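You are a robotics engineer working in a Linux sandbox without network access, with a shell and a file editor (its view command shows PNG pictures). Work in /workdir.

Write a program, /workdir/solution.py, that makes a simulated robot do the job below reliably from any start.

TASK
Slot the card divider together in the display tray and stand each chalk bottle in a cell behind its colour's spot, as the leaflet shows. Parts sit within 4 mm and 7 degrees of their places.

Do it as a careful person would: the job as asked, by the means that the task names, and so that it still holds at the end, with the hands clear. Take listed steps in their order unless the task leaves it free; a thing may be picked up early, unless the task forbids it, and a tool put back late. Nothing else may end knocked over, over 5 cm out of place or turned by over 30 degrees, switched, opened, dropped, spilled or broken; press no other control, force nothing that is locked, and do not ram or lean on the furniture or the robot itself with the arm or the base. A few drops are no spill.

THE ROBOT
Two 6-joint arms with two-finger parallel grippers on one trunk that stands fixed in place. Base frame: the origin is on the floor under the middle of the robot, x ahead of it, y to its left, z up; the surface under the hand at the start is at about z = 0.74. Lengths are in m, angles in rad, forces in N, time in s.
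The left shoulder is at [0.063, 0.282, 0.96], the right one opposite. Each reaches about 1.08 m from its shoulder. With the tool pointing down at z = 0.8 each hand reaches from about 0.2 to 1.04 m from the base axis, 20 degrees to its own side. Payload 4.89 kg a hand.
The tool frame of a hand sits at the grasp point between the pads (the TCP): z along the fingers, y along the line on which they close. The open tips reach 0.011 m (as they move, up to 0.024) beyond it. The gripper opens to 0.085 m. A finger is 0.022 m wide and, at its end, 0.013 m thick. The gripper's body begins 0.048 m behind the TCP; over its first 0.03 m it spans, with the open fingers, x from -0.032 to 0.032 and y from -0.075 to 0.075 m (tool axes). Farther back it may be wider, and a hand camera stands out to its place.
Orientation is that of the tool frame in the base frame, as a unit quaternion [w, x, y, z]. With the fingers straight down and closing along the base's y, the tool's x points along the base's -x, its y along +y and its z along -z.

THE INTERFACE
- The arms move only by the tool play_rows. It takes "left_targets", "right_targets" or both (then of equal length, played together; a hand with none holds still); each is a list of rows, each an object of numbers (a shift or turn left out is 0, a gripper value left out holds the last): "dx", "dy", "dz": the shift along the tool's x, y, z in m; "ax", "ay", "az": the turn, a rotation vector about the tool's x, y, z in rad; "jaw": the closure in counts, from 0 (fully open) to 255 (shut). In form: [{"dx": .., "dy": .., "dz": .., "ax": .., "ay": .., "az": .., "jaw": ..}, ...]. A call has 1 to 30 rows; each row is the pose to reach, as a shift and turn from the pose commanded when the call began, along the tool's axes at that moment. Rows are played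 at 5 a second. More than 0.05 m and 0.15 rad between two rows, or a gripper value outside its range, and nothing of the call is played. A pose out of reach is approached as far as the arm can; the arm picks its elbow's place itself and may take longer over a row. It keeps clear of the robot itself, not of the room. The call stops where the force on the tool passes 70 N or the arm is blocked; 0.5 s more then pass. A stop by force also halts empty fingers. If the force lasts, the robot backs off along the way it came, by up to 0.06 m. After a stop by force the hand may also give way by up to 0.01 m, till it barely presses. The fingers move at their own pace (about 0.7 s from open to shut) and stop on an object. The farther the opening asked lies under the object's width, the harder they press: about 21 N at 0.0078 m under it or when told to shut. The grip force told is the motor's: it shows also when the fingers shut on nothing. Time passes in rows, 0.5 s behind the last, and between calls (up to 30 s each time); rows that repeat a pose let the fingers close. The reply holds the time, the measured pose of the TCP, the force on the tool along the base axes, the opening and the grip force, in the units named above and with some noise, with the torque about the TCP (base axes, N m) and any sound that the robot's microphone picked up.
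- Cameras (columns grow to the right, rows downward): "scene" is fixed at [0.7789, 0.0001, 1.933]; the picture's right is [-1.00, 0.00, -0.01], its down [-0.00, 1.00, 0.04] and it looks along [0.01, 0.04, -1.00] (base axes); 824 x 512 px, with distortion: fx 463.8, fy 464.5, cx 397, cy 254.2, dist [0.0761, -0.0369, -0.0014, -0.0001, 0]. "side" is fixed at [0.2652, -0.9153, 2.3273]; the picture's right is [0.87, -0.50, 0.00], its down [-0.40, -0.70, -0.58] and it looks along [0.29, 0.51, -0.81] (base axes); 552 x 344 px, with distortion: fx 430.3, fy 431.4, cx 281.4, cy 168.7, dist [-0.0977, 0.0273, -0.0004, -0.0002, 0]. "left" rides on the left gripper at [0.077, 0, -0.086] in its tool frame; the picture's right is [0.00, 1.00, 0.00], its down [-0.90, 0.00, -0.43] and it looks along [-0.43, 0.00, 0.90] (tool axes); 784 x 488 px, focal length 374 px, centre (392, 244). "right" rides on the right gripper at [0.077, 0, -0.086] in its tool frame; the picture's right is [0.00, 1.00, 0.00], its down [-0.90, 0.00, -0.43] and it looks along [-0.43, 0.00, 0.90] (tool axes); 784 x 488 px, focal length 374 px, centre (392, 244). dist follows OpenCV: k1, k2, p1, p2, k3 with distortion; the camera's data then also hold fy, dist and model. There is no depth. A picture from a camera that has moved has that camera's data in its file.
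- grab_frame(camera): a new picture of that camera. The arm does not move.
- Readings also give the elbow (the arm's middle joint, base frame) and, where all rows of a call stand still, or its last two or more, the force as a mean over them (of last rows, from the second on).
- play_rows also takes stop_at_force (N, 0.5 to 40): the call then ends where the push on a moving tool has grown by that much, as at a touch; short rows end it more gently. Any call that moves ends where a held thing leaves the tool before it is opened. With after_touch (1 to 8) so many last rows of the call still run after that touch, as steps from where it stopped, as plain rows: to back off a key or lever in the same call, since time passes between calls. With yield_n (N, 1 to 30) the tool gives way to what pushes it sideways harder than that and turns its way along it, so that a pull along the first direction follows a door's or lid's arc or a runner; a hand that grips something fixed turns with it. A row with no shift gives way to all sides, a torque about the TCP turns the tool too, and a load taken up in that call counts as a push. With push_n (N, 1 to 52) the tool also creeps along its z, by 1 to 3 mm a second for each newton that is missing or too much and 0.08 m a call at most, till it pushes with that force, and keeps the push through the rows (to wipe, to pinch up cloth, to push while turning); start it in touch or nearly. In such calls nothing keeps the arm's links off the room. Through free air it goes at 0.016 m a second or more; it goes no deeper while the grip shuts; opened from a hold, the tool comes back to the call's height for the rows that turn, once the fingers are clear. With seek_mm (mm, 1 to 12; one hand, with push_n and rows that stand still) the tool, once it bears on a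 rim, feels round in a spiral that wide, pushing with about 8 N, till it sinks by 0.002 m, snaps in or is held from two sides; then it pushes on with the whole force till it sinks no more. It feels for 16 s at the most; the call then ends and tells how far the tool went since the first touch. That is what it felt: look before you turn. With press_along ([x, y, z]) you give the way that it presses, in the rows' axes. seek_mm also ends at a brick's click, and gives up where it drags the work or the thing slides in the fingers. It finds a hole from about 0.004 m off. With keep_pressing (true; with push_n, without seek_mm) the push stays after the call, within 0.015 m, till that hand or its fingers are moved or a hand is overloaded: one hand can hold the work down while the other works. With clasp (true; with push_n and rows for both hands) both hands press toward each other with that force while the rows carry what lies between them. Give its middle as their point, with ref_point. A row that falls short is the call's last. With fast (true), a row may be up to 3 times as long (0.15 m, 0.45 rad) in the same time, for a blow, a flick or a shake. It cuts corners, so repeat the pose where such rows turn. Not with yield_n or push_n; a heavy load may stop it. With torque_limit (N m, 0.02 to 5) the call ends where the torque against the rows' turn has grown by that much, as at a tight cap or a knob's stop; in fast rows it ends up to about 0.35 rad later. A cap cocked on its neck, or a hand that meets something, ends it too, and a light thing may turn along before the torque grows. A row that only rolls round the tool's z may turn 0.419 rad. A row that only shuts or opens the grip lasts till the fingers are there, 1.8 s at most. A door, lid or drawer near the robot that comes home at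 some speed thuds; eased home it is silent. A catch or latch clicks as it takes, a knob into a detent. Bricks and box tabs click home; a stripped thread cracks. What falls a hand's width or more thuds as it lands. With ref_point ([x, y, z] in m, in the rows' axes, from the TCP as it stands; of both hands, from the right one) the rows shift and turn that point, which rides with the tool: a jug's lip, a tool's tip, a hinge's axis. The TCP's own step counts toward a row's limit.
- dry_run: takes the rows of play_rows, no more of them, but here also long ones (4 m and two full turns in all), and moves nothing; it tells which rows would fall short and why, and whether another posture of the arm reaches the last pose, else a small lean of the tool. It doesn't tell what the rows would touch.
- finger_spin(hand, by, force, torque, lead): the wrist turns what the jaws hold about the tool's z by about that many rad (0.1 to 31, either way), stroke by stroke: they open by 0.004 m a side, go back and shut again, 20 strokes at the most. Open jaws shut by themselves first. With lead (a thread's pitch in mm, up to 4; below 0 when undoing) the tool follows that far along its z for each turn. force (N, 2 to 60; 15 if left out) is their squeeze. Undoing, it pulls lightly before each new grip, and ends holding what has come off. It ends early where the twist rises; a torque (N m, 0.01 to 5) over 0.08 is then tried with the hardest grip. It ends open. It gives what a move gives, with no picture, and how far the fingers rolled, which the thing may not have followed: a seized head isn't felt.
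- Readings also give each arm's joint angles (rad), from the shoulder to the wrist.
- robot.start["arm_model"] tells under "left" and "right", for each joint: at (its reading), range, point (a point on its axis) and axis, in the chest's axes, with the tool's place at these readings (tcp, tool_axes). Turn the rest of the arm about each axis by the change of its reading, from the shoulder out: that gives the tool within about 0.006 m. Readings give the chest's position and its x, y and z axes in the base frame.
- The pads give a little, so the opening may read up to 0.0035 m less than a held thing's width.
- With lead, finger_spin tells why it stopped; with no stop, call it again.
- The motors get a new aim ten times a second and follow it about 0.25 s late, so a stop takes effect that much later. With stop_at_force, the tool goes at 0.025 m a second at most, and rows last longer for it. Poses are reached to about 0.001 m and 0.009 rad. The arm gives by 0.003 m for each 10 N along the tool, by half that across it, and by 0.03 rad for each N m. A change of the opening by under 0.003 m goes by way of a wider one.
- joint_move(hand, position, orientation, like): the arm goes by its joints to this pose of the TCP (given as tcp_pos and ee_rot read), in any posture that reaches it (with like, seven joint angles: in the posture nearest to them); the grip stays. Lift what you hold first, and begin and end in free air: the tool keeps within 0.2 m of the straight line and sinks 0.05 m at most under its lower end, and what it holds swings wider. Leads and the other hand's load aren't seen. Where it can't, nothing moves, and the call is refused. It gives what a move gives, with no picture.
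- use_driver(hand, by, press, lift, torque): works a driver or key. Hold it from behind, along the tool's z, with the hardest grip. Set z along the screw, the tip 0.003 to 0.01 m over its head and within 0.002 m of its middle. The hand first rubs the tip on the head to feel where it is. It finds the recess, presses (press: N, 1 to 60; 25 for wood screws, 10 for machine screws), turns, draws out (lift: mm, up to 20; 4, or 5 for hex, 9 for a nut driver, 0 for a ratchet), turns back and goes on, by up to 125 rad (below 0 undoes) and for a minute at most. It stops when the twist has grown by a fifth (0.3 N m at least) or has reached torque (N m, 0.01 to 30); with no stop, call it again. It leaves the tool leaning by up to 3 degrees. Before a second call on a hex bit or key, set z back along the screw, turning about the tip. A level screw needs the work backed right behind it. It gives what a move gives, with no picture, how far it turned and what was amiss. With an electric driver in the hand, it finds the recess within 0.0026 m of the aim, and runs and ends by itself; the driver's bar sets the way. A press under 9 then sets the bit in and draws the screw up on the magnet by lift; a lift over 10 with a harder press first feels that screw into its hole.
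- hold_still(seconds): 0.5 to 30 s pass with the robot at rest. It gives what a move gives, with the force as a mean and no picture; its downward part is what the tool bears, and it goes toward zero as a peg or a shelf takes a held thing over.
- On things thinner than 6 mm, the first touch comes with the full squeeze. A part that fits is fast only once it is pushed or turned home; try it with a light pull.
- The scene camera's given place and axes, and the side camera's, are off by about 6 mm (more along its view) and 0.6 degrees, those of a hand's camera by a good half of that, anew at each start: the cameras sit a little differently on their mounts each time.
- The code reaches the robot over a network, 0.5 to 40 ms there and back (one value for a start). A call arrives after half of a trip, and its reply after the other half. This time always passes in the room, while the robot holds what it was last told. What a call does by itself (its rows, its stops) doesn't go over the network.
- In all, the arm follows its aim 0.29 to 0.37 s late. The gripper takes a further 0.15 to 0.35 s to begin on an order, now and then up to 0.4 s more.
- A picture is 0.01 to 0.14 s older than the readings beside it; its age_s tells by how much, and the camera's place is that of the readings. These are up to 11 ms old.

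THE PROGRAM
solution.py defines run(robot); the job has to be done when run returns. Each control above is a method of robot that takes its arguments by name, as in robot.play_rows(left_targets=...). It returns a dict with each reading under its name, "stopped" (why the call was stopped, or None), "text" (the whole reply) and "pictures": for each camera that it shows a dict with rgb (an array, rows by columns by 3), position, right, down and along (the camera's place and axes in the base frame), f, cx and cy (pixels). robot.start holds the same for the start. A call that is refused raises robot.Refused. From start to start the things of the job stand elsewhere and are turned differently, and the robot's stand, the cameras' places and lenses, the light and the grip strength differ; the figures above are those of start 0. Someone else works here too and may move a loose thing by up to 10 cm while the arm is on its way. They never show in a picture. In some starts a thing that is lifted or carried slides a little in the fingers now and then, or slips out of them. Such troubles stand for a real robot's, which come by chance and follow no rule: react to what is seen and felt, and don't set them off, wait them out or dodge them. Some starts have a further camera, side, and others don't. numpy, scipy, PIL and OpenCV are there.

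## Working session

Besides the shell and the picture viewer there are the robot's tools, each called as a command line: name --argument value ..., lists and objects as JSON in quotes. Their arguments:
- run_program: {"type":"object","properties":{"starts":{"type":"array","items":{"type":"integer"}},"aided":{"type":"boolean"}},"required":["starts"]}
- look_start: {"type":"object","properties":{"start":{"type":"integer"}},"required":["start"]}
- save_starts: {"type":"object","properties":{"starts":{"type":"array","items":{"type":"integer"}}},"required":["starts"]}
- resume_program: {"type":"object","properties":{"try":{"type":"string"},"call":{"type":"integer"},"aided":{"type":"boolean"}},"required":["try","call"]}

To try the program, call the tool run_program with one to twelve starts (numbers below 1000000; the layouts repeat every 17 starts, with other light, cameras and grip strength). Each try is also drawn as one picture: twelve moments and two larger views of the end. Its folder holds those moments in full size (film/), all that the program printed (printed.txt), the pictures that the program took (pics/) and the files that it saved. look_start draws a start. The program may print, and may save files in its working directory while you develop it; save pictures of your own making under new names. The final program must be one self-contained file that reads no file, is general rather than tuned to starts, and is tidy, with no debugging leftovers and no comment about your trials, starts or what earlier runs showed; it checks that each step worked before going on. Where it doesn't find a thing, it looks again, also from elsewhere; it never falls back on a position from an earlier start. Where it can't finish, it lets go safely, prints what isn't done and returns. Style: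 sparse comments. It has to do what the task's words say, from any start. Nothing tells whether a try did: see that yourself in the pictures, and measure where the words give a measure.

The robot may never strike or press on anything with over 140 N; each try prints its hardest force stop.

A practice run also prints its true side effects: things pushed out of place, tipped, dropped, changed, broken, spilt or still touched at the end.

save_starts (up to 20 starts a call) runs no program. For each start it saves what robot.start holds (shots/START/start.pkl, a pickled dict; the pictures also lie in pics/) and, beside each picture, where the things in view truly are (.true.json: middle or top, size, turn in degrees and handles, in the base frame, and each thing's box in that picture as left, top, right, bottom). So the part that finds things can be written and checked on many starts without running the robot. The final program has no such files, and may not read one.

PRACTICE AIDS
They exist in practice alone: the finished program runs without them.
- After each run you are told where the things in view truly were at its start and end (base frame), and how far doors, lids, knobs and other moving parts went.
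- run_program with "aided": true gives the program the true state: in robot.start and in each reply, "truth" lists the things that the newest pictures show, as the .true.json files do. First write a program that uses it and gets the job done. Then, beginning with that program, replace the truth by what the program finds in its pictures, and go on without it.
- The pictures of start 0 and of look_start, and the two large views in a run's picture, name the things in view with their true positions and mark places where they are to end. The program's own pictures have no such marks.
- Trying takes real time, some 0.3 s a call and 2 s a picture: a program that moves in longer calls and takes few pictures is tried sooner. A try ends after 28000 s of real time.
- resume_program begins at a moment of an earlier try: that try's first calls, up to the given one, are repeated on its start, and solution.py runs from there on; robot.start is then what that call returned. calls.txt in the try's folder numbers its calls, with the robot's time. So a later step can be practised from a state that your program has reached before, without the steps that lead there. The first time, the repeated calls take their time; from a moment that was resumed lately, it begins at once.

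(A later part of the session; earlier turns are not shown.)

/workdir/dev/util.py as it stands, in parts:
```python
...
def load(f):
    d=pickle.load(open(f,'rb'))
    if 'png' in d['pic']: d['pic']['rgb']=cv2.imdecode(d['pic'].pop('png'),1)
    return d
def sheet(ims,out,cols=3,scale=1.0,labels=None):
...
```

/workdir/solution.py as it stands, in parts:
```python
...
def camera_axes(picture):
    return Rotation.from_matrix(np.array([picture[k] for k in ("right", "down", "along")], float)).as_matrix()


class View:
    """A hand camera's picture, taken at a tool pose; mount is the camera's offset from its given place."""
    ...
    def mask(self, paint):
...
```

View /workdir/dev/s115.png

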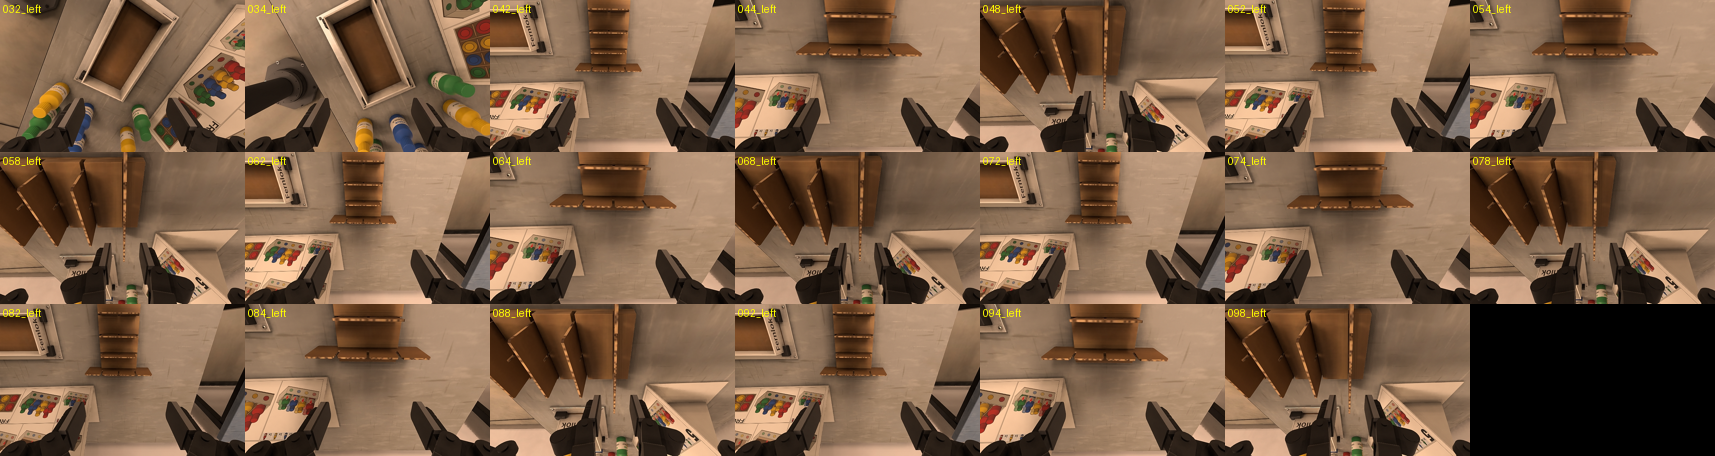

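```bash
cd /workdir; cat src/b_view.py; cat src/c_tray.py
```

```text
# Hue as the angle of (log red/green, log blue/green), its leeway, and the least and most chroma.
PAINTS = {"red": (-3, 20, 0.5, 9), "yellow": (-80, 11, 0.65, 9), "green": (-147, 25, 0.35, 9),
          "blue": (127, 25, 0.4, 9), "brown": (-55, 13, 0.22, 0.9)}
OPPONENTS = {"red": (1, -0.5, -0.5), "yellow": (0.5, 0.5, -1), "green": (-0.7, 1, -0.3),
             "blue": (-0.7, -0.3, 1), "brown": (1, 0, -1)}


def camera_axes(picture):
    return Rotation.from_matrix(np.array([picture[k] for k in ("right", "down", "along")], float)).as_matrix()


class View:
    """A hand camera's picture, taken at a tool pose; mount is the camera's offset from its given place."""

    def __init__(self, picture, tcp, axes, width, mount=None):
        self.tcp, self.tool_axes, self.width = tcp, axes, width
        self.focal = picture["f"]
        self.middle = np.array([picture["cx"], picture["cy"]]) - 0.5
        rgb = np.asarray(picture["rgb"])
        self.shape = rgb.shape[:2]
        self.set_mount(np.zeros(6) if mount is None else mount)
        hidden = self.render([tcp + part @ axes.T for part in finger_boxes(width)])
        grow = 25 if mount is None else 7
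        self.free = cv2.dilate(hidden.astype(np.uint8), np.ones((grow, grow), np.uint8)) == 0
        self._balance(cv2.GaussianBlur(rgb.astype(np.float32), (0, 0), 0.7))
        light = self.rgb @ np.array([0.3, 0.4, 0.3], np.float32)
        self.cache = {"light": light, "shade": 40 * np.log(light + 10)}

    def set_mount(self, mount):
        self.mount = np.array(mount)
        self.place = self.tcp + self.tool_axes @ (LENS + mount[:3])
        self.axes = rot(mount[3:]) @ LENS_AXES @ self.tool_axes.T

    def _balance(self, rgb):
        some = np.log(rgb[::4, ::4][self.free[::4, ::4]] + 6)
        some = some[some[:, 1] > np.log(35)] if (some[:, 1] > np.log(35)).any() else some
        tint, cast = some - some[:, 1:2], np.zeros(3)
        for radius in (0.28, 0.15, 0.08):
            grey = np.linalg.norm(tint - cast, axis=1) < radius
            if grey.sum() > 100:
                cast = np.median(tint[grey], axis=0)
        self.rgb = rgb * (np.exp(-cast) * 110 / np.exp(np.median(some[:, 1]))).astype(np.float32)

    def channel(self, name):
        if name not in self.cache:
            self.cache[name] = self.rgb @ np.array(OPPONENTS[name], np.float32)
        return self.cache[name]

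    def mask(self, paint):
        if "hue" not in self.cache:
            log = np.log(cv2.GaussianBlur(self.rgb, (0, 0), 0.8) + 6)
            a, b = log[..., 0] - log[..., 1], log[..., 2] - log[..., 1]
            self.cache["hue"] = np.degrees(np.arctan2(b, a)), np.hypot(a, b)
        if ("mask", paint) not in self.cache:
            hue, chroma = self.cache["hue"]
            aim, leeway, least, most = PAINTS[paint]
            found = (np.abs(wrap(hue - aim)) < leeway) & (chroma > least) & (chroma < most) & self.free
            speck = np.ones((3, 3), np.uint8)
            self.cache["mask", paint] = cv2.morphologyEx(found.astype(np.uint8), cv2.MORPH_OPEN, speck) > 0
        return self.cache["mask", paint]

    def votes(self, paint):
        """1 where the colour shows, -1 where it doesn't, 0 where another bottle or a finger may hide it."""
        if ("votes", paint) not in self.cache:
            others = np.any([self.mask(other) for other in COLOURS if other != paint], axis=0)
            votes = np.where(self.mask(paint), 1.0, np.where(others | ~self.free, 0.0, -1.0))
            self.cache["votes", paint] = cv2.GaussianBlur(votes.astype(np.float32), (0, 0), 1.5)
        return self.cache["votes", paint]

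    def pixel(self, points):
        local = (np.asarray(points) - self.place) @ self.axes.T
        return local[..., :2] / np.maximum(local[..., 2:], 0.005) * self.focal + self.middle

    def rays(self, pixels):
        xy = (np.asarray(pixels, float) - self.middle) / self.focal
        return unit(np.concatenate([xy, np.ones_like(xy[..., :1])], axis=-1) @ self.axes)

    def on_level(self, pixels, z):
        rays = self.rays(pixels)
        return self.place + rays * (z - self.place[2]) / np.minimum(rays[..., 2:], -1e-3)

    def sees(self, points, border=3):
        u, v = np.moveaxis(np.rint(self.pixel(points)).astype(int), -1, 0)
        rows, columns = self.shape
        inside = (u >= border) & (u < columns - border) & (v >= border) & (v < rows - border)
        return inside & self.free[np.clip(v, 0, rows - 1), np.clip(u, 0, columns - 1)]

    def sample(self, image, pixels):
        pixels = np.asarray(pixels, np.float32)
        grid = pixels.reshape(len(pixels), -1, 2)
        values = cv2.remap(np.asarray(image, np.float32), grid, None, cv2.INTER_LINEAR, borderMode=cv2.BORDER_REPLICATE)
        return values.reshape(pixels.shape[:-1])

    def render(self, bodies, shrink=1, window=None):
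        """The silhouette of convex bodies, each given by its corners."""
        left, top, right, bottom = window or (0, 0, -(-self.shape[1] // shrink), -(-self.shape[0] // shrink))
        image = np.zeros((bottom - top, right - left), np.uint8)
        for corners in bodies:
            pixels = np.clip(self.pixel(corners) / shrink - (left, top), -4000, 4000)
            cv2.fillConvexPoly(image, cv2.convexHull(np.rint(pixels * 16).astype(np.int32)), 1, shift=4)
        return image > 0

    def blobs(self, paint, least_area, z, bridge=1):
        """Patches of a colour, each with its pixels and where they would lie at height z."""
        mask = self.mask(paint)
        count, labels = cv2.connectedComponents(cv2.dilate(mask.astype(np.uint8), np.ones((bridge, bridge), np.uint8)))
        labels[~mask] = 0
        found = []
        for label in np.flatnonzero(np.bincount(labels.ravel(), minlength=count) > 20):
            if label:
                pixels = np.argwhere(labels == label)[:, ::-1]
                points = self.on_level(pixels, z)
                middle = np.median(points, axis=0)
                area = len(pixels) * (np.linalg.norm(middle - self.place) / self.focal) ** 2
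                if area > least_area and 0.4 < middle[0] < 1.35 and abs(middle[1]) < 0.9:
                    found.append((labels == label, points))
        return found


class Edge:
    """Model points on an edge, with the channel that is higher towards the inner points."""

    def __init__(self, view, points, tangents, inner, channel, usable=True):
        self.view, self.channel = view, channel
        self.pixels = view.pixel(points)
        self.points, self.tangents, self.inner, self.usable = points, tangents, inner, usable

    def response(self, grid, along, normals):
        image = self.view.channel(self.channel)
        ahead, behind = (np.mean([self.view.sample(image, grid + (k * along + side * normals)[:, None])
                                  for k in (-1.5, 0, 1.5)], axis=0) for side in (0.5, -0.5))
        return (ahead - behind - 1.5) / 4

    def search(self, reach):
        """Where the edge lies near each point, its normal, how clear it is and whether it should show."""
        view = self.view
        along = unit(view.pixel(self.points + 1e-4 * self.tangents) - self.pixels)
        normals = along[:, ::-1] * [1, -1]
        normals *= np.where(np.sum(normals * (view.pixel(self.inner) - self.pixels), axis=1) < 0, -1, 1)[:, None]
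        steps = np.arange(-reach - 0.5, reach + 0.51, 0.5)
        value = self.response(self.pixels[:, None] + steps[:, None] * normals[:, None], along, normals)
        peaks = (value[:, 1:-1] >= value[:, :-2]) & (value[:, 1:-1] >= value[:, 2:])
        score = value[:, 1:-1] * peaks * np.exp(-0.5 * (steps[1:-1] / reach) ** 2)
        best, rows = score.argmax(axis=1) + 1, np.arange(len(value))
        before, top, after = (value[rows, best + k] for k in (-1, 0, 1))
        offset = steps[best] + 0.25 * np.clip((before - after) / np.minimum(before - 2 * top + after, -1e-6), -1, 1)
        wanted = view.sees(self.points) & self.usable
        weight = np.clip(top, 0, 1) * (score.max(axis=1) > 0) * wanted
        return self.pixels + offset[:, None] * normals, normals, weight, wanted


class Crest(Edge):
    """Points a millimetre apart along a card's cut edge, which is known by its stripes."""

    def response(self, grid, along, normals):
        view = self.view
        width = np.abs(np.sum((view.pixel(self.inner) - self.pixels) * normals, axis=1))
        shade = np.mean([view.sample(view.channel("shade"), grid + (k * width[:, None] * normals)[:, None])
                         for k in np.linspace(-0.4, 0.4, 5)], axis=0) / 40
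        ripple = gaussian_filter1d(shade, 0.6, axis=0) - gaussian_filter1d(shade, 2.5, axis=0)
        seen = (view.sees(self.points) & self.usable)[:, None]
        energy = gaussian_filter1d(np.minimum(np.abs(ripple), 0.15) * seen, 6, axis=0)
        return (energy - 0.015) / 0.02


def line(a, b, count, trim=0.04):
    points = a + np.linspace(trim, 1 - trim, count)[:, None] * (b - a)
    return points, np.tile(unit(b - a), (count, 1))


def fit_edges(model, guess, spread, reaches):
    """Moves the parameters till model(parameters) lies on the pictures' edges.

    Gives the parameters, their standard errors and the share of the visible edge points that agree.
    """
    guess, spread = np.array(guess, float), np.array(spread, float)
    x = guess.copy()
    for reach in reaches:
        marks, normals, weight, wanted = (np.concatenate(part) for part in zip(*[e.search(reach) for e in model(x)]))

        def misses(at):
            return np.sum((np.concatenate([e.pixels for e in model(at)]) - marks) * normals, axis=1)

        start = misses(x)
        slopes = np.stack([(misses(x + 0.01 * step) - start) / 0.01 for step in np.diag(spread)], axis=1)
        change, miss = np.zeros(len(x)), start
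        for scale in np.geomspace(reach, max(0.5, reach / 6), 6):
            trust = weight / (1 + (miss / scale) ** 2) ** 2
            normal = slopes.T @ (slopes * trust[:, None]) + np.eye(len(x))
            change = -np.linalg.solve(normal, slopes.T @ (trust * start) + (x - guess) / spread)
            miss = start + slopes @ change
        x = x + change * spread
    agreeing = np.sum((np.abs(miss) < 1.2) & (weight > 0.1)) / max(wanted.sum(), 12)
    return x, np.sqrt(np.diag(np.linalg.inv(normal))) * spread, agreeing


def climb(score, start, steps, halvings=3):
    x, steps = np.array(start, float), np.array(steps, float)
    best = score(x)
    for _ in range(halvings + 1):
        for _ in range(25):
            before, moves = best, np.diag(steps)[steps > 0]
            for step in np.vstack([moves, -moves]):
                value = score(x + step)
                if value > best:
                    x, best = x + step, value
            if best == before:
                break
        steps = steps / 2
    return best, x


def overlap(a, b):
    return np.count_nonzero(a & b) / max(np.count_nonzero(a | b), 1)


class Tray:
    """Its frame lies in the middle of the rim, x from the spots' wall to the back and y to the left."""

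    def __init__(self, x, y, z=RIM, yaw=0.0):
        self.values = np.array([x, y, z, yaw], float)
        self.middle, self.yaw, self.axes = self.values[:3], yaw, turn(yaw)
        self.floor = z - TRAY_DEPTH

    def point(self, x, y, z=0.0):
        return self.middle + self.axes @ [x, y, z]

    def local(self, points):
        return (np.asarray(points) - self.middle) @ self.axes

    def corners(self, z=0.0, grow=0.0):
        x, y = TRAY_HALF + grow
        return np.array([self.point(i * x, j * y, z) for i, j in ((1, 1), (1, -1), (-1, -1), (-1, 1))])

    def covers(self, p, grow=0.0):
        return bool(np.all(np.abs(self.local(p)[:2]) < TRAY_HALF + grow))

    def cell(self, row, column):
        return self.point((0.5 - row) * PITCH, (1.5 - column) * PITCH, -TRAY_DEPTH)

    def skin(self):
        """Points on the walls, and on the stops and the plate of the jig around them."""
        rings = [(z, WALL / 2) for z in np.linspace(-0.06, 0, 11)]
        rings += [(-0.042, 0.008), (-0.042, 0.013), (-0.042, 0.018), (-0.05, 0.018), (-0.058, 0.025), (-0.058, 0.032)]
        return np.concatenate([line(self.corners(*ring)[i], self.corners(*ring)[i - 1], 20 + i % 2 * 20, 0)[0]
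                               for ring in rings for i in range(4)])

    def within(self, view, points, z, margin):
        """Whether the lines of sight to the points cross the tray's inside at height z."""
        rays = points - view.place
        crossing = view.place + rays * (z - view.place[2]) / np.minimum(rays[:, 2:], -1e-6)
        return np.all(np.abs(self.local(crossing)[:, :2]) < TRAY_HALF - margin, axis=1)

    def edges(self, view, rough=False):
        """The floor's and the rim's edges; if rough, only those that bound the dark floor in the picture."""
        top, bottom, outer = self.corners(), self.corners(-TRAY_DEPTH), self.corners(0, WALL)
        found = []
        for i in range(4):
            count = 24 if i % 2 == 0 else 48
            floor, tangents = line(bottom[i], bottom[i - 1], count, 0.08)
            rim, _ = line(top[i], top[i - 1], count)
            channel = "shade" if rough else "light"
            over_floor = self.within(view, rim, self.floor, 0.003)
            found += [Edge(view, floor, tangents, floor + 0.01 * UP, channel, self.within(view, floor, RIM, 0.003)),
                      Edge(view, rim, tangents, outer[i], channel, over_floor | (not rough))]
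        return found


def find_tray(view):
    """The tray by its brown floor, seen through the opening, inside a white rim."""
    best, found = 0.6, None
    for patch, points in view.blobs("brown", 0.003, RIM - TRAY_DEPTH):
        patch, free = patch[::2, ::2], view.free[::2, ::2]

        def score(x):
            tray = Tray(x[0], x[1], RIM, x[2])
            floor = view.render([tray.corners(-TRAY_DEPTH)], 2) & view.render([tray.corners()], 2)
            return overlap(floor & free, patch)

        middle = np.median(points, axis=0)
        start = max(([middle[0], middle[1], yaw] for yaw in range(-75, 90, 15)), key=score)
        value, x = climb(score, start, [0.01, 0.01, 6])
        if value > best and view.sees(Tray(x[0], x[1], RIM, x[2]).corners()).sum() >= 3:
            spread = [0.01, 0.01, 0.004, 3]
            x, _, _ = fit_edges(lambda t: Tray(*t).edges(view, True), [x[0], x[1], RIM, x[2]], spread, (10, 5))
            x, _, agreeing = fit_edges(lambda t: Tray(*t).edges(view), x, spread, (3, 2))
            if agreeing > 0.7:
                best, found = value, Tray(*x)
    return found


def calibrate(tray, groups):
    """Fits the tray and, for each group of views, the mount of the camera that took them."""
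    def model(x, rough=False):
        edges = []
        for k, views in enumerate(groups):
            for view in views:
                view.set_mount(x[4 + 6 * k:10 + 6 * k])
                edges += Tray(*x[:4]).edges(view, rough)
        return edges

    x = np.concatenate([at_height(tray.middle, RIM), [tray.yaw]] + [views[0].mount for views in groups])
    spread = [0.01, 0.01, 0.0002, 2] + ([0.004] * 3 + [0.008] * 3) * len(groups)
    x, _, _ = fit_edges(lambda at: model(at, True), x, spread, (24, 14, 8, 4))
    x, _, agreeing = fit_edges(model, x, spread, (4, 2.5, 2))
    model(x)
    return Tray(*x[:4]) if agreeing > 0.8 else None


def refit_tray(tray, views):
    """The tray by its rim alone, for when it is no longer empty."""
    x, _, agreeing = fit_edges(lambda at: [e for view in views for e in Tray(*at).edges(view)[1::2]],
                               tray.values, [0.002, 0.002, 0.0001, 0.5], (5, 3, 2))
    return Tray(*x) if agreeing > 0.8 else tray


def read_spots(tray, views):
    """The colours of the spots on the front wall from left to right, or None."""
    spots = []
    for column in range(4):
        patch = np.array([tray.point(-TRAY_HALF[0] - WALL, (1.5 - column) * PITCH + y, z)
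                          for y in np.linspace(-0.008, 0.008, 9) for z in np.linspace(-0.05, -0.008, 22)])
        counts = {paint: sum(np.sum(view.sample(view.mask(paint), view.pixel(patch)) * view.sees(patch))
                             for view in views if tray.local(view.place)[0] < -0.08) for paint in COLOURS}
        spots.append(max(counts, key=counts.get) if max(counts.values()) > 20 else None)
    return spots if set(spots) == set(COLOURS) else None
```

```bash
cd /workdir; cat dev/util.py | head -60; cat runs/033_start115/pics/048_left.json; echo; sed -n 1,60p src/a_base.py
```

```text
import pickle, cv2, numpy as np, glob, os
def load(f):
    d=pickle.load(open(f,'rb'))
    if 'png' in d['pic']: d['pic']['rgb']=cv2.imdecode(d['pic'].pop('png'),1)
    return d
def sheet(ims,out,cols=3,scale=1.0,labels=None):
    ims=[cv2.resize(np.ascontiguousarray(i),None,fx=scale,fy=scale,interpolation=cv2.INTER_AREA if scale<1 else cv2.INTER_CUBIC) for i in ims]
    h=max(i.shape[0] for i in ims); w=max(i.shape[1] for i in ims)
    rows=(len(ims)+cols-1)//cols; S=np.zeros((rows*h,cols*w,3),np.uint8)
    for k,i in enumerate(ims):
        if i.ndim==2: i=np.dstack([i]*3)
        i=i[:,:,::-1].copy()
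        if labels: cv2.putText(i,str(labels[k]),(5,15),0,0.5,(255,0,255),1)
        S[k//cols*h:k//cols*h+i.shape[0],k%cols*w:k%cols*w+i.shape[1]]=i
    cv2.imwrite(out,S)
if __name__=='__main__':
    import sys
    fs=sys.argv[4:]
    sheet([load(f)['pic']['rgb'] for f in fs],sys.argv[1],int(sys.argv[2]),float(sys.argv[3]),[f.replace('runs/','')[:-4] for f in fs])
{"position": [0.8544, 0.3898, 0.9338], "right": [0.9999, -0.0159, 0.0032], "down": [-0.0134, -0.7042, 0.7098], "along": [-0.009, -0.7098, -0.7044], "f": 374.4, "cx": 392.0, "cy": 244.0, "age_s": 0.034}
"""Builds the card divider in the display tray and fills its cells with the chalk bottles."""
import contextlib
import functools
import itertools

import cv2
import numpy as np
from scipy.ndimage import gaussian_filter1d
from scipy.spatial import cKDTree
from scipy.spatial.transform import Rotation

UP = np.array([0.0, 0.0, 1.0])
FLIP = np.diag([-1.0, 1.0, -1.0])
LENS = np.array([0.077, 0.0, -0.086])
LENS_AXES = np.array([[0.0, 1.0, 0.0], [-0.90259, 0.0, -0.4305], [-0.4305, 0.0, 0.90259]])

TABLE = 0.74
RIM = 0.804
TRAY_DEPTH = 0.054
TRAY_HALF = np.array([0.052, 0.105])
WALL = 0.003
JIG_PLATE = 0.006
PITCH = 0.053
CARD = 0.003
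CARD_WIDTHS = (0.0012, 0.006)
STRIP_HEIGHT = 0.07
LONG, SHORT = 0.207, 0.101
GROOVES = (0.0825, -0.0825, -0.0275, 0.0275)
GROOVE_FLOOR = 0.008
BLOCK = np.array([0.22, 0.12, 0.024])
BODY = 0.0225
# A bottle's parts, as (height, radius).
HEEL = ((0.0, 0.0215), (0.018, BODY))
LABEL = ((0.018, BODY), (0.052, BODY))
SHOULDER = ((0.052, BODY), (0.0705, BODY), (0.085, 0.012))
CAP = ((0.088, 0.0132), (0.1105, 0.0132))
CIRCLE = np.array([(np.cos(a), np.sin(a)) for a in np.linspace(0, 2 * np.pi, 24, endpoint=False)])
COLOURS = ("red", "yellow", "blue", "green")
CELLS = [(row, column) for row in range(2) for column in range(4)]

# Grasps are planned for a point on the pads, this far beyond the TCP.
PAD = 0.012
STRIP_BITE = 0.013
# Any lower, and the pads' ends catch on the cap's lower edge.
CAP_BITE = 0.103
BODY_BITE = 0.058
HEEL_BITE = 0.025
CARRY = 1.0


def rot(vector):
    return Rotation.from_rotvec(vector).as_matrix()


def rotvec(matrix):
    return Rotation.from_matrix(matrix).as_rotvec()


def unit(v):
    return v / np.maximum(np.linalg.norm(v, axis=-1, keepdims=True), 1e-12)
```

```bash
cd /workdir; cat src/g_hand.py
```

```text
class Trouble(Exception):
    """Something that stops the job."""


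class Lost(Exception):
    """The held thing has left the fingers at this place."""

    def __init__(self, place):
        super().__init__("something slipped out of the fingers")
        self.place = place


class Hand:
    """One arm. Rows count from the commanded pose, which a Kalman filter tracks as the aim."""

    SCATTER = np.diag([0.0006] * 3 + [0.0025] * 3) ** 2

    def __init__(self, robot, side, readings):
        self.robot, self.side, self.readings = robot, side, readings
        self.sign = 1 if side == "left" else -1
        self.shoulder = np.array([0.06, 0.42 * self.sign, 0.96])
        self.mount, self.skews = None, []
        self.holding, self.source, self.misses = False, None, []
        self.reset_aim()

    @property
    def tcp(self):
        return np.array(self.readings[self.side + "_tcp_pos"], float)

    @property
    def axes(self):
        return Rotation.from_quat(np.roll(self.readings[self.side + "_ee_rot"], -1)).as_matrix()

    @property
    def width(self):
        return self.readings[self.side + "_grip_width"]

    def bearing(self, p):
        """The heading of the arm's plane when its wrist is over p."""
        v = p - self.shoulder
        return heading(v) + self.sign * np.degrees(np.arcsin(min(1.0, 0.134 / np.hypot(v[0], v[1]))))

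    def slack(self, tcp, axes):
        """How much farther the arm could stretch in this pose; -1 where its wrist can't turn so."""
        wrist = tcp - 0.242 * axes[:, 2]
        out = flat(self.bearing(wrist))
        link = np.cross(axes[:, 2], np.cross(UP, out))
        if np.linalg.norm(link) < 0.5 or -axes[:, 0] @ unit(link) < np.cos(np.radians(168)):
            return -1.0
        v = wrist - 0.1 * unit(link) - self.shoulder
        return 0.816 - np.hypot(v @ out, v[2])

    def reaches(self, tcp, axes, spare):
        swing = wrap(tool_angles(axes)[0] - self.bearing(tcp))
        return axes[2, 2] < -0.3 and abs(swing) < 155 and self.slack(tcp, axes) > spare

    def has_missed(self, tcp, axes):
        return any(np.linalg.norm(tcp - p) < 0.015 and np.sum(axes * a) > 2.9 for p, a in self.misses)

    def strain(self, point, axes, width, things, lift):
        """A cost for gripping the point so: for being near the end of the reach and for crowding things."""
        tcp = tcp_for(point, axes)
        slack = min(self.slack(tcp, axes), self.slack(tcp + lift * UP, axes) + 0.005)
        return 8000 * max(0.0, 0.015 - slack) + 3000 * max(0.0, 0.008 - hand_room(tcp, axes, (width,), things))

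    def best_turn(self, point, lean, width, things, lift, swings=range(-90, 91, 15)):
        """The least strain at this lean, and the tool's axes for it."""
        def option(swing):
            axes = tool(self.bearing(point) + swing, lean)
            return 0.1 * abs(swing) + self.strain(point, axes, width, things, lift), axes

        return min(map(option, swings), key=first)

    def drawn_in(self, tcp, axes):
        for _ in range(40):
            if -1 < self.slack(tcp, axes) < 0.006:
                tcp = tcp - 0.004 * flat(self.bearing(tcp))
        return tcp

    def reset_aim(self):
        self.aim, self.aim_axes, self.doubt = self.tcp, self.axes, self.SCATTER.copy()

    def _shift_aim(self, tcp, axes):
        shift, angle = tcp - self.aim, np.linalg.norm(rotvec(axes @ self.aim_axes.T))
        carry = np.eye(6)
        carry[:3, 3:] = np.cross(np.eye(3), shift).T
        way = np.linalg.norm(shift) + 0.2 * angle
        self.doubt = carry @ self.doubt @ carry.T + np.diag([0.001 * way] * 3 + [0.002 * way] * 3) ** 2
        self.aim, self.aim_axes = tcp, axes

    def _correct_aim(self):
        gain = self.doubt @ np.linalg.inv(self.doubt + self.SCATTER)
        change = gain @ np.concatenate([self.tcp - self.aim, rotvec(self.axes @ self.aim_axes.T)])
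        self.aim, self.aim_axes = self.aim + change[:3], rot(change[3:]) @ self.aim_axes
        self.doubt = self.doubt - gain @ self.doubt

    def _in_steps(self, poses):
        """The poses, with more between them where a step is too long for a row."""
        steps = [(self.aim, self.aim_axes)]
        for tcp, axes in poses:
            start, before = steps[-1]
            spin = rotvec(axes @ before.T)
            count = 1 + int(max(np.linalg.norm(tcp - start) / 0.045, np.linalg.norm(spin) / 0.145))
            steps += [(start + s * (tcp - start), rot(s * spin) @ before) for s in np.arange(1, count + 1) / count]
        return steps[1:]

    def _play(self, poses, jaw=None, touch=None, push=None):
        """Plays up to 30 poses; tells whether they were played out without a touch."""
        rows = []
        for tcp, axes in poses:
            values = np.concatenate([(tcp - self.aim) @ self.aim_axes, rotvec(self.aim_axes.T @ axes)])
            rows.append(dict(zip(("dx", "dy", "dz", "ax", "ay", "az"), values.tolist())))
            if jaw is not None:
                rows[-1]["jaw"] = float(np.clip(255 * (1 - jaw / 0.0855), 0, 255))
        options = {name: value for name, value in (("stop_at_force", touch), ("push_n", push)) if value}
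        reply = self.robot.play_rows(**{self.side + "_targets": rows}, **options)
        self.readings.update(reply)
        stopped = reply["stopped"] or ""
        touched = "as much as was asked" in stopped
        if touched:
            way = unit(poses[-1][0] - self.aim)
            self._shift_aim(self.aim + way * ((self.tcp - self.aim) @ way), self.aim_axes)
            self.doubt[:3, :3] += np.outer(way, way) * 0.001 ** 2
        elif stopped or push or ("out of reach" in reply["text"] and np.linalg.norm(self.tcp - poses[-1][0]) > 0.003):
            self.reset_aim()
        else:
            self._shift_aim(*poses[-1])
        if self.holding and ("left the tool" in stopped or self.width < 0.001):
            self.holding = False
            raise Lost(self.tcp)
        if "left the tool" in stopped:
            return self._play(self._in_steps(poses[-1:] * 2)[:30], jaw, touch, push)
        if stopped and not touched:
            raise Trouble(f"the {self.side} arm was stopped: {stopped}")
        return not stopped

    def go(self, tcp, axes=None, jaw=None, step=0.03, rest=2, touch=None):
        """Moves along a line; with touch (N), tells whether it got there without meeting anything."""
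        start, axes = self.aim, self.aim_axes if axes is None else axes
        ends = [tool_angles(self.aim_axes), tool_angles(axes)]
        for angles, p in zip(ends, (start, tcp)):
            angles[0] = self.bearing(p) + wrap(angles[0] - self.bearing(p))
        length = max(np.linalg.norm(tcp - start) / step, np.abs(ends[1] - ends[0]).sum() / 7.5, 0.5)
        if touch is None:
            shares = np.linspace(0, 1, int(np.ceil(1.5 * length)) + 1)[1:-1]
            shares = shares ** 2 * (3 - 2 * shares)
        else:
            shares = np.linspace(0, 1, int(np.ceil(length)) + 1)[1:-1]
        poses = [(start + s * (tcp - start), tool(*(ends[0] + s * (ends[1] - ends[0])))) for s in shares]
        poses = [(self.drawn_in(*pose), pose[1]) for pose in poses] + [(tcp, axes)] * (1 + rest)
        while poses:
            poses = self._in_steps(poses)
            if not self._play(poses[:30], jaw, touch):
                return False
            poses = poses[30:]
        if rest and length > 1 and np.linalg.norm(self.readings[self.side + "_force"]) < 3:
            self._correct_aim()
        return True

    def travel(self, tcp, axes, jaw=None, level=0.92):
        """Goes up to the level, across and down."""
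        if self.aim[2] < level - 0.005:
            self.go(self.drawn_in(at_height(self.aim, level), self.aim_axes), rest=0)
        if tcp[2] < level - 0.005:
            self.go(self.drawn_in(at_height(tcp, level), axes), axes, jaw, rest=0)
        self.go(tcp, axes, jaw)

    def rise(self, by, step=0.02):
        self.go(self.drawn_in(self.aim + by * UP, self.aim_axes), step=step, rest=0)

    def back_off(self, by):
        self.go(self.aim - by * self.aim_axes[:, 2], step=0.015, rest=0)

    def slide(self, shift, push):
        """Moves sideways; with push (N), the fingertips keep to what is under them."""
        self._play([(self.aim + s * shift, self.aim_axes) for s in np.linspace(-0.15, 1, 30).clip(0)], push=push)

    def park(self):
        self.travel(np.array([0.62, 0.45 * self.sign, 1.04]), tool(), level=0.98)

    def settle(self, tcp, direction):
        """Trims the pose along a direction; small turns find a finer step than the joints' own."""
        axes = self.aim_axes
        for tilt in (0, 1, -1, 2, -2, 0):
            miss = (tcp - self.tcp) @ direction
            if abs(miss) < 0.0004:
                break
            self.go(self.aim + 0.7 * miss * direction, rot(0.002 * tilt * direction) @ axes, rest=1)

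    def set_jaw(self, width):
        self.holding = False
        self._play([(self.aim, self.aim_axes)] * 2, width)

    def grip(self, least, most):
        """Shuts the fingers and tells whether they hold something of such a width."""
        self.set_jaw(0.0)
        self.holding, self.source = least < self.width < most, (self.aim, self.aim_axes)
        return self.holding

    def release(self):
        self.set_jaw(min(self.width + 0.011, 0.085))

    def put_back(self):
        """Sets the held thing down where it was taken, or under that place."""
        tcp, axes = self.source
        self.travel(self.drawn_in(tcp + 0.08 * UP, axes), axes, level=CARRY)
        self.go(at_height(tcp, tcp[2] - 0.01 if tcp[2] < 0.9 else TABLE), step=0.004, touch=4)
        self.release()
        self.rise(0.07)

    def look(self):
        # The camera's given axes are finer than the tool's reading, but are skewed against it.
        picture = self.robot.grab_frame(camera=self.side)["pictures"][self.side]
        axes = camera_axes(picture).T @ LENS_AXES
        self.skews.append(rotvec(self.axes @ axes.T))
        return View(picture, self.tcp, rot(np.mean(self.skews, axis=0)) @ axes, self.width, self.mount)

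    def look_at(self, target, distance, yaw=0.0, lean=0.0):
        """A view with the target clear of the fingers; the tool leans outwards where the arm is too short."""
        for extra in range(0, 49, 6):
            axes = rot(np.cross(flat(self.bearing(target)), UP) * np.radians(extra)) @ tool(yaw, lean)
            tcp = target - axes @ (LENS + distance * np.array([-0.25, 0.0, 0.968]))
            if self.slack(tcp, axes) > 0.015:
                break
        self.travel(self.drawn_in(at_height(tcp, max(tcp[2], 0.885)), axes), axes, 0.085)
        return self.look()
```

```bash
cd /workdir; cat > dev/pv.py <<'EOF'
import sys, json, glob, os, importlib.util, numpy as np, cv2
sys.path.insert(0,'/workdir/dev')
from util import sheet
def mod(path='/workdir/solution.py'):
    spec=importlib.util.spec_from_file_location('s'+str(abs(hash(path))),path); m=importlib.util.module_from_spec(spec); spec.loader.exec_module(m); return m
def view(S,f,width=0.085,mount=np.zeros(6)):
    p=json.load(open(f[:-4]+'.json')); p['rgb']=cv2.imread(f)[:,:,::-1].copy()
    axes=S.camera_axes(p).T@S.LENS_AXES
    v=S.View(p,np.array(p['position'])-axes@S.LENS,axes,width,mount); v.raw=p['rgb']; return v
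def cast(v):
    b=cv2.GaussianBlur(v.raw.astype(np.float32),(0,0),0.7)
    g=np.log(np.median(b[b[...,1]>40],axis=0))*0
    r=np.median((np.log(b+1e-3)-np.log(v.rgb+1e-6))[b.min(axis=2)>20],axis=0)
    return r-r[1]
EOF
cat > dev/t11.py <<'EOF'
from pv import *
S=mod()
ims=[]
for f in sorted(glob.glob('/workdir/runs/033_start115/pics/0[0-5]*_left.png'))[1:]:
    n=int(os.path.basename(f)[:3]); w=0.032 if n in(48,58) else 0.085
    v=view(S,f,w); print(n,cast(v).round(3))
    if n in (42,44,48):
        b=np.clip(v.rgb,0,255).astype(np.uint8); m=b.copy(); m[v.mask('brown')]=(255,0,255)
        ims+=[v.raw,b,m]
sheet(ims,'/workdir/dev/o.png',3,0.6)
EOF
cd dev; python3 t11.py
```

```text
24 [ 0.217  0.    -0.232]
26 [ 0.217  0.    -0.232]
29 [ 0.217  0.    -0.235]
32 [ 0.22   0.    -0.239]
34 [ 0.217  0.    -0.239]
42 [ 0.211  0.    -0.225]
44 [ 0.21   0.    -0.226]
48 [-0.  0.  0.]
52 [ 0.211  0.    -0.224]
54 [ 0.21   0.    -0.227]
58 [-0.  0.  0.]
```

View /workdir/dev/o.png

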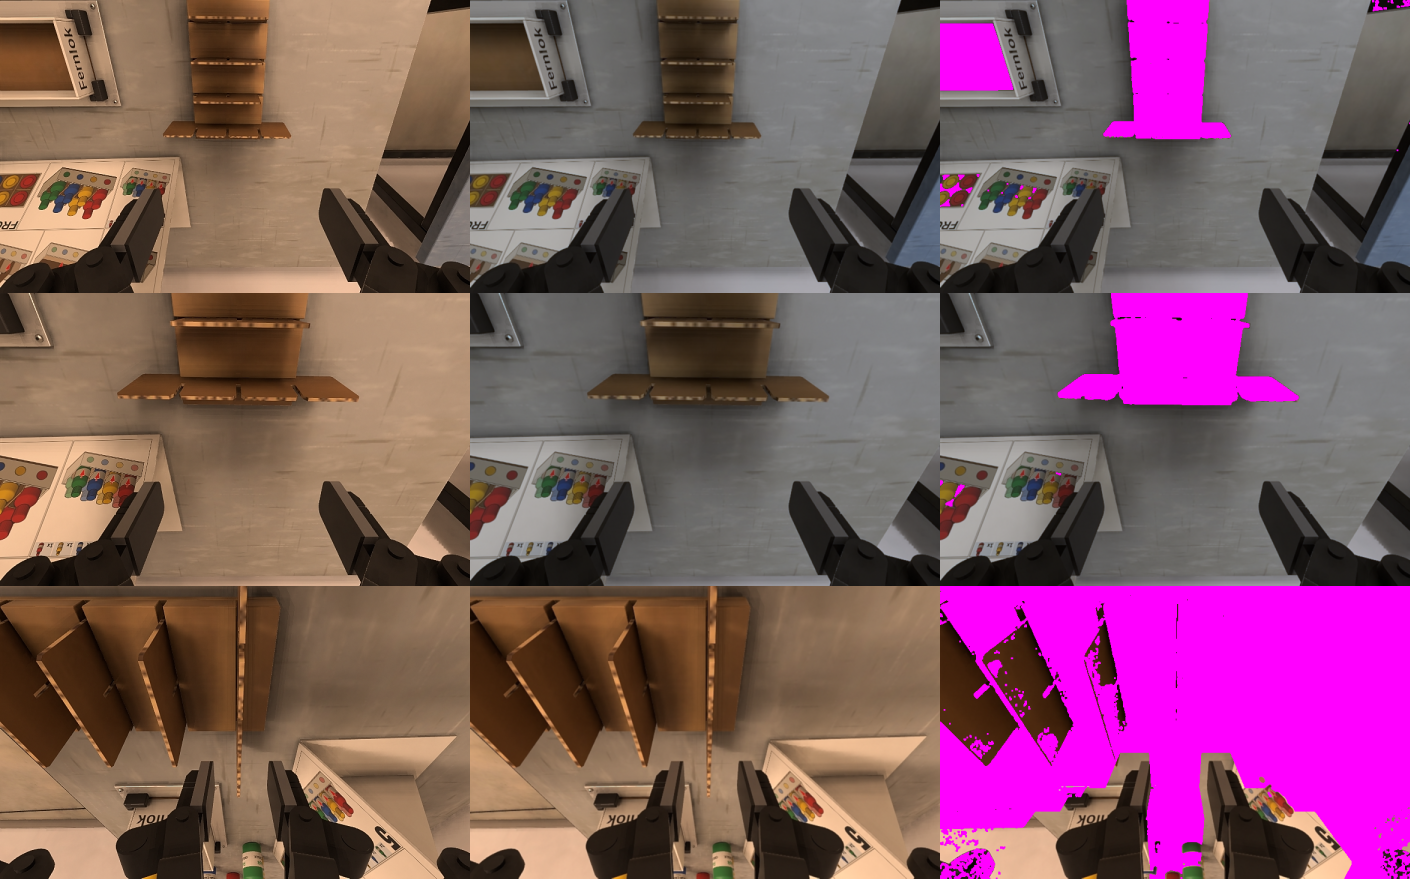

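save_starts --starts '[200,201,202,203,204,205,206,207,208,209,210,211,212,213,214,215,216,217,218,219]'

```text
shots/200: start.pkl, pics/000_scene.true.json, pics/000_right.true.json, pics/000_left.true.json, pics/000_side.true.json
shots/201: start.pkl, pics/000_scene.true.json, pics/000_right.true.json, pics/000_left.true.json, pics/000_side.true.json
shots/202: start.pkl, pics/000_scene.true.json, pics/000_right.true.json, pics/000_left.true.json, pics/000_side.true.json
shots/203: start.pkl, pics/000_scene.true.json, pics/000_right.true.json, pics/000_left.true.json, pics/000_side.true.json
shots/204: start.pkl, pics/000_scene.true.json, pics/000_right.true.json, pics/000_left.true.json, pics/000_side.true.json
shots/205: start.pkl, pics/000_scene.true.json, pics/000_right.true.json, pics/000_left.true.json, pics/000_side.true.json
shots/206: start.pkl, pics/000_scene.true.json, pics/000_right.true.json, pics/000_left.true.json, pics/000_side.true.json
shots/207: start.pkl, pics/000_scene.true.json, pics/000_right.true.json, pics/000_left.true.json, pics/000_side.true.json
shots/208: start.pkl, pics/000_scene.true.json, pics/000_right.true.json, pics/000_left.true.json, pics/000_side.true.json
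shots/209: start.pkl, pics/000_scene.true.json, pics/000_right.true.json, pics/000_left.true.json, pics/000_side.true.json
shots/210: start.pkl, pics/000_scene.true.json, pics/000_right.true.json, pics/000_left.true.json, pics/000_side.true.json
shots/211: start.pkl, pics/000_scene.true.json, pics/000_right.true.json, pics/000_left.true.json, pics/000_side.true.json
shots/212: start.pkl, pics/000_scene.true.json, pics/000_right.true.json, pics/000_left.true.json, pics/000_side.true.json
shots/213: start.pkl, pics/000_scene.true.json, pics/000_right.true.json, pics/000_left.true.json, pics/000_side.true.json
shots/214: start.pkl, pics/000_scene.true.json, pics/000_right.true.json, pics/000_left.true.json, pics/000_side.true.json
shots/215: start.pkl, pics/000_scene.true.json, pics/000_right.true.json, pics/000_left.true.json, pics/000_side.true.json
shots/216: start.pkl, pics/000_scene.true.json, pics/000_right.true.json, pics/000_left.true.json, pics/000_side.true.json
shots/217: start.pkl, pics/000_scene.true.json, pics/000_right.true.json, pics/000_left.true.json, pics/000_side.true.json
shots/218: start.pkl, pics/000_scene.true.json, pics/000_right.true.json, pics/000_left.true.json, pics/000_side.true.json
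shots/219: start.pkl, pics/000_scene.true.json, pics/000_right.true.json, pics/000_left.true.json, pics/000_side.true.json
```

```bash
cd /workdir; ls shots | tr '\n' ' '; ls shots/200 shots/200/pics; df -h /workdir | tail -1; nproc
```

```text
0 1 10 11 12 13 14 15 16 2 200 201 202 203 204 205 206 207 208 209 210 211 212 213 214 215 216 217 218 219 3 4 5 6 7 8 9 shots/200:
pics
start.pkl

shots/200/pics:
000_left.json
000_left.png
000_left.true.json
000_right.json
000_right.png
000_right.true.json
000_scene.json
000_scene.png
000_scene.true.json
000_side.json
000_side.png
000_side.true.json
/dev/vda        252G  7.2G   74G   9% /
2
```

save_starts --starts '[220,221,222,223,224,225,226,227,228,229,230,231,232,233,234,235,236,237,238,239]'

```text
shots/220: start.pkl, pics/000_scene.true.json, pics/000_right.true.json, pics/000_left.true.json, pics/000_side.true.json
shots/221: start.pkl, pics/000_scene.true.json, pics/000_right.true.json, pics/000_left.true.json, pics/000_side.true.json
shots/222: start.pkl, pics/000_scene.true.json, pics/000_right.true.json, pics/000_left.true.json, pics/000_side.true.json
shots/223: start.pkl, pics/000_scene.true.json, pics/000_right.true.json, pics/000_left.true.json, pics/000_side.true.json
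shots/224: start.pkl, pics/000_scene.true.json, pics/000_right.true.json, pics/000_left.true.json, pics/000_side.true.json
shots/225: start.pkl, pics/000_scene.true.json, pics/000_right.true.json, pics/000_left.true.json, pics/000_side.true.json
shots/226: start.pkl, pics/000_scene.true.json, pics/000_right.true.json, pics/000_left.true.json, pics/000_side.true.json
shots/227: start.pkl, pics/000_scene.true.json, pics/000_right.true.json, pics/000_left.true.json, pics/000_side.true.json
shots/228: start.pkl, pics/000_scene.true.json, pics/000_right.true.json, pics/000_left.true.json, pics/000_side.true.json
shots/229: start.pkl, pics/000_scene.true.json, pics/000_right.true.json, pics/000_left.true.json, pics/000_side.true.json
shots/230: start.pkl, pics/000_scene.true.json, pics/000_right.true.json, pics/000_left.true.json, pics/000_side.true.json
shots/231: start.pkl, pics/000_scene.true.json, pics/000_right.true.json, pics/000_left.true.json, pics/000_side.true.json
shots/232: start.pkl, pics/000_scene.true.json, pics/000_right.true.json, pics/000_left.true.json, pics/000_side.true.json
shots/233: start.pkl, pics/000_scene.true.json, pics/000_right.true.json, pics/000_left.true.json, pics/000_side.true.json
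shots/234: start.pkl, pics/000_scene.true.json, pics/000_right.true.json, pics/000_left.true.json, pics/000_side.true.json
shots/235: start.pkl, pics/000_scene.true.json, pics/000_right.true.json, pics/000_left.true.json, pics/000_side.true.json
shots/236: start.pkl, pics/000_scene.true.json, pics/000_right.true.json, pics/000_left.true.json, pics/000_side.true.json
shots/237: start.pkl, pics/000_scene.true.json, pics/000_right.true.json, pics/000_left.true.json, pics/000_side.true.json
shots/238: start.pkl, pics/000_scene.true.json, pics/000_right.true.json, pics/000_left.true.json, pics/000_side.true.json
shots/239: start.pkl, pics/000_scene.true.json, pics/000_right.true.json, pics/000_left.true.json, pics/000_side.true.json
```

save_starts --starts '[240,241,242,243,244,245,246,247,248,249,250,251,252,253,254,255,256,257,258,259]'

```text
shots/240: start.pkl, pics/000_scene.true.json, pics/000_right.true.json, pics/000_left.true.json, pics/000_side.true.json
shots/241: start.pkl, pics/000_scene.true.json, pics/000_right.true.json, pics/000_left.true.json, pics/000_side.true.json
shots/242: start.pkl, pics/000_scene.true.json, pics/000_right.true.json, pics/000_left.true.json, pics/000_side.true.json
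shots/243: start.pkl, pics/000_scene.true.json, pics/000_right.true.json, pics/000_left.true.json, pics/000_side.true.json
shots/244: start.pkl, pics/000_scene.true.json, pics/000_right.true.json, pics/000_left.true.json, pics/000_side.true.json
shots/245: start.pkl, pics/000_scene.true.json, pics/000_right.true.json, pics/000_left.true.json, pics/000_side.true.json
shots/246: start.pkl, pics/000_scene.true.json, pics/000_right.true.json, pics/000_left.true.json, pics/000_side.true.json
shots/247: start.pkl, pics/000_scene.true.json, pics/000_right.true.json, pics/000_left.true.json, pics/000_side.true.json
shots/248: start.pkl, pics/000_scene.true.json, pics/000_right.true.json, pics/000_left.true.json, pics/000_side.true.json
shots/249: start.pkl, pics/000_scene.true.json, pics/000_right.true.json, pics/000_left.true.json, pics/000_side.true.json
shots/250: start.pkl, pics/000_scene.true.json, pics/000_right.true.json, pics/000_left.true.json, pics/000_side.true.json
shots/251: start.pkl, pics/000_scene.true.json, pics/000_right.true.json, pics/000_left.true.json, pics/000_side.true.json
shots/252: start.pkl, pics/000_scene.true.json, pics/000_right.true.json, pics/000_left.true.json, pics/000_side.true.json
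shots/253: start.pkl, pics/000_scene.true.json, pics/000_right.true.json, pics/000_left.true.json, pics/000_side.true.json
shots/254: start.pkl, pics/000_scene.true.json, pics/000_right.true.json, pics/000_left.true.json, pics/000_side.true.json
shots/255: start.pkl, pics/000_scene.true.json, pics/000_right.true.json, pics/000_left.true.json, pics/000_side.true.json
shots/256: start.pkl, pics/000_scene.true.json, pics/000_right.true.json, pics/000_left.true.json, pics/000_side.true.json
shots/257: start.pkl, pics/000_scene.true.json, pics/000_right.true.json, pics/000_left.true.json, pics/000_side.true.json
shots/258: start.pkl, pics/000_scene.true.json, pics/000_right.true.json, pics/000_left.true.json, pics/000_side.true.json
shots/259: start.pkl, pics/000_scene.true.json, pics/000_right.true.json, pics/000_left.true.json, pics/000_side.true.json
```

save_starts --starts '[260,261,262,263,264,265,266,267,268,269,270,271,272,273,274,275,276,277,278,279]'

```text
shots/260: start.pkl, pics/000_scene.true.json, pics/000_right.true.json, pics/000_left.true.json, pics/000_side.true.json
shots/261: start.pkl, pics/000_scene.true.json, pics/000_right.true.json, pics/000_left.true.json, pics/000_side.true.json
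shots/262: start.pkl, pics/000_scene.true.json, pics/000_right.true.json, pics/000_left.true.json, pics/000_side.true.json
shots/263: start.pkl, pics/000_scene.true.json, pics/000_right.true.json, pics/000_left.true.json, pics/000_side.true.json
shots/264: start.pkl, pics/000_scene.true.json, pics/000_right.true.json, pics/000_left.true.json, pics/000_side.true.json
shots/265: start.pkl, pics/000_scene.true.json, pics/000_right.true.json, pics/000_left.true.json, pics/000_side.true.json
shots/266: start.pkl, pics/000_scene.true.json, pics/000_right.true.json, pics/000_left.true.json, pics/000_side.true.json
shots/267: start.pkl, pics/000_scene.true.json, pics/000_right.true.json, pics/000_left.true.json, pics/000_side.true.json
shots/268: start.pkl, pics/000_scene.true.json, pics/000_right.true.json, pics/000_left.true.json, pics/000_side.true.json
shots/269: start.pkl, pics/000_scene.true.json, pics/000_right.true.json, pics/000_left.true.json, pics/000_side.true.json
shots/270: start.pkl, pics/000_scene.true.json, pics/000_right.true.json, pics/000_left.true.json, pics/000_side.true.json
shots/271: start.pkl, pics/000_scene.true.json, pics/000_right.true.json, pics/000_left.true.json, pics/000_side.true.json
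shots/272: start.pkl, pics/000_scene.true.json, pics/000_right.true.json, pics/000_left.true.json, pics/000_side.true.json
shots/273: start.pkl, pics/000_scene.true.json, pics/000_right.true.json, pics/000_left.true.json, pics/000_side.true.json
shots/274: start.pkl, pics/000_scene.true.json, pics/000_right.true.json, pics/000_left.true.json, pics/000_side.true.json
shots/275: start.pkl, pics/000_scene.true.json, pics/000_right.true.json, pics/000_left.true.json, pics/000_side.true.json
shots/276: start.pkl, pics/000_scene.true.json, pics/000_right.true.json, pics/000_left.true.json, pics/000_side.true.json
shots/277: start.pkl, pics/000_scene.true.json, pics/000_right.true.json, pics/000_left.true.json, pics/000_side.true.json
shots/278: start.pkl, pics/000_scene.true.json, pics/000_right.true.json, pics/000_left.true.json, pics/000_side.true.json
shots/279: start.pkl, pics/000_scene.true.json, pics/000_right.true.json, pics/000_left.true.json, pics/000_side.true.json
```

save_starts --starts '[280,281,282,283,284,285,286,287,288,289,290,291,292,293,294,295,296,297,298,299]'

```text
shots/280: start.pkl, pics/000_scene.true.json, pics/000_right.true.json, pics/000_left.true.json, pics/000_side.true.json
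shots/281: start.pkl, pics/000_scene.true.json, pics/000_right.true.json, pics/000_left.true.json, pics/000_side.true.json
shots/282: start.pkl, pics/000_scene.true.json, pics/000_right.true.json, pics/000_left.true.json, pics/000_side.true.json
shots/283: start.pkl, pics/000_scene.true.json, pics/000_right.true.json, pics/000_left.true.json, pics/000_side.true.json
shots/284: start.pkl, pics/000_scene.true.json, pics/000_right.true.json, pics/000_left.true.json, pics/000_side.true.json
shots/285: start.pkl, pics/000_scene.true.json, pics/000_right.true.json, pics/000_left.true.json, pics/000_side.true.json
shots/286: start.pkl, pics/000_scene.true.json, pics/000_right.true.json, pics/000_left.true.json, pics/000_side.true.json
shots/287: start.pkl, pics/000_scene.true.json, pics/000_right.true.json, pics/000_left.true.json, pics/000_side.true.json
shots/288: start.pkl, pics/000_scene.true.json, pics/000_right.true.json, pics/000_left.true.json, pics/000_side.true.json
shots/289: start.pkl, pics/000_scene.true.json, pics/000_right.true.json, pics/000_left.true.json, pics/000_side.true.json
shots/290: start.pkl, pics/000_scene.true.json, pics/000_right.true.json, pics/000_left.true.json, pics/000_side.true.json
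shots/291: start.pkl, pics/000_scene.true.json, pics/000_right.true.json, pics/000_left.true.json, pics/000_side.true.json
shots/292: start.pkl, pics/000_scene.true.json, pics/000_right.true.json, pics/000_left.true.json, pics/000_side.true.json
shots/293: start.pkl, pics/000_scene.true.json, pics/000_right.true.json, pics/000_left.true.json, pics/000_side.true.json
shots/294: start.pkl, pics/000_scene.true.json, pics/000_right.true.json, pics/000_left.true.json, pics/000_side.true.json
shots/295: start.pkl, pics/000_scene.true.json, pics/000_right.true.json, pics/000_left.true.json, pics/000_side.true.json
shots/296: start.pkl, pics/000_scene.true.json, pics/000_right.true.json, pics/000_left.true.json, pics/000_side.true.json
shots/297: start.pkl, pics/000_scene.true.json, pics/000_right.true.json, pics/000_left.true.json, pics/000_side.true.json
shots/298: start.pkl, pics/000_scene.true.json, pics/000_right.true.json, pics/000_left.true.json, pics/000_side.true.json
shots/299: start.pkl, pics/000_scene.true.json, pics/000_right.true.json, pics/000_left.true.json, pics/000_side.true.json
```

save_starts --starts '[300,301,302,303,304,305,306,307,308,309,310,311,312,313,314,315,316,317,318,319]'

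```text
shots/300: start.pkl, pics/000_scene.true.json, pics/000_right.true.json, pics/000_left.true.json, pics/000_side.true.json
shots/301: start.pkl, pics/000_scene.true.json, pics/000_right.true.json, pics/000_left.true.json, pics/000_side.true.json
shots/302: start.pkl, pics/000_scene.true.json, pics/000_right.true.json, pics/000_left.true.json, pics/000_side.true.json
shots/303: start.pkl, pics/000_scene.true.json, pics/000_right.true.json, pics/000_left.true.json, pics/000_side.true.json
shots/304: start.pkl, pics/000_scene.true.json, pics/000_right.true.json, pics/000_left.true.json, pics/000_side.true.json
shots/305: start.pkl, pics/000_scene.true.json, pics/000_right.true.json, pics/000_left.true.json, pics/000_side.true.json
shots/306: start.pkl, pics/000_scene.true.json, pics/000_right.true.json, pics/000_left.true.json, pics/000_side.true.json
shots/307: start.pkl, pics/000_scene.true.json, pics/000_right.true.json, pics/000_left.true.json, pics/000_side.true.json
shots/308: start.pkl, pics/000_scene.true.json, pics/000_right.true.json, pics/000_left.true.json, pics/000_side.true.json
shots/309: start.pkl, pics/000_scene.true.json, pics/000_right.true.json, pics/000_left.true.json, pics/000_side.true.json
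shots/310: start.pkl, pics/000_scene.true.json, pics/000_right.true.json, pics/000_left.true.json, pics/000_side.true.json
shots/311: start.pkl, pics/000_scene.true.json, pics/000_right.true.json, pics/000_left.true.json, pics/000_side.true.json
shots/312: start.pkl, pics/000_scene.true.json, pics/000_right.true.json, pics/000_left.true.json, pics/000_side.true.json
shots/313: start.pkl, pics/000_scene.true.json, pics/000_right.true.json, pics/000_left.true.json, pics/000_side.true.json
shots/314: start.pkl, pics/000_scene.true.json, pics/000_right.true.json, pics/000_left.true.json, pics/000_side.true.json
shots/315: start.pkl, pics/000_scene.true.json, pics/000_right.true.json, pics/000_left.true.json, pics/000_side.true.json
shots/316: start.pkl, pics/000_scene.true.json, pics/000_right.true.json, pics/000_left.true.json, pics/000_side.true.json
shots/317: start.pkl, pics/000_scene.true.json, pics/000_right.true.json, pics/000_left.true.json, pics/000_side.true.json
shots/318: start.pkl, pics/000_scene.true.json, pics/000_right.true.json, pics/000_left.true.json, pics/000_side.true.json
shots/319: start.pkl, pics/000_scene.true.json, pics/000_right.true.json, pics/000_left.true.json, pics/000_side.true.json
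```

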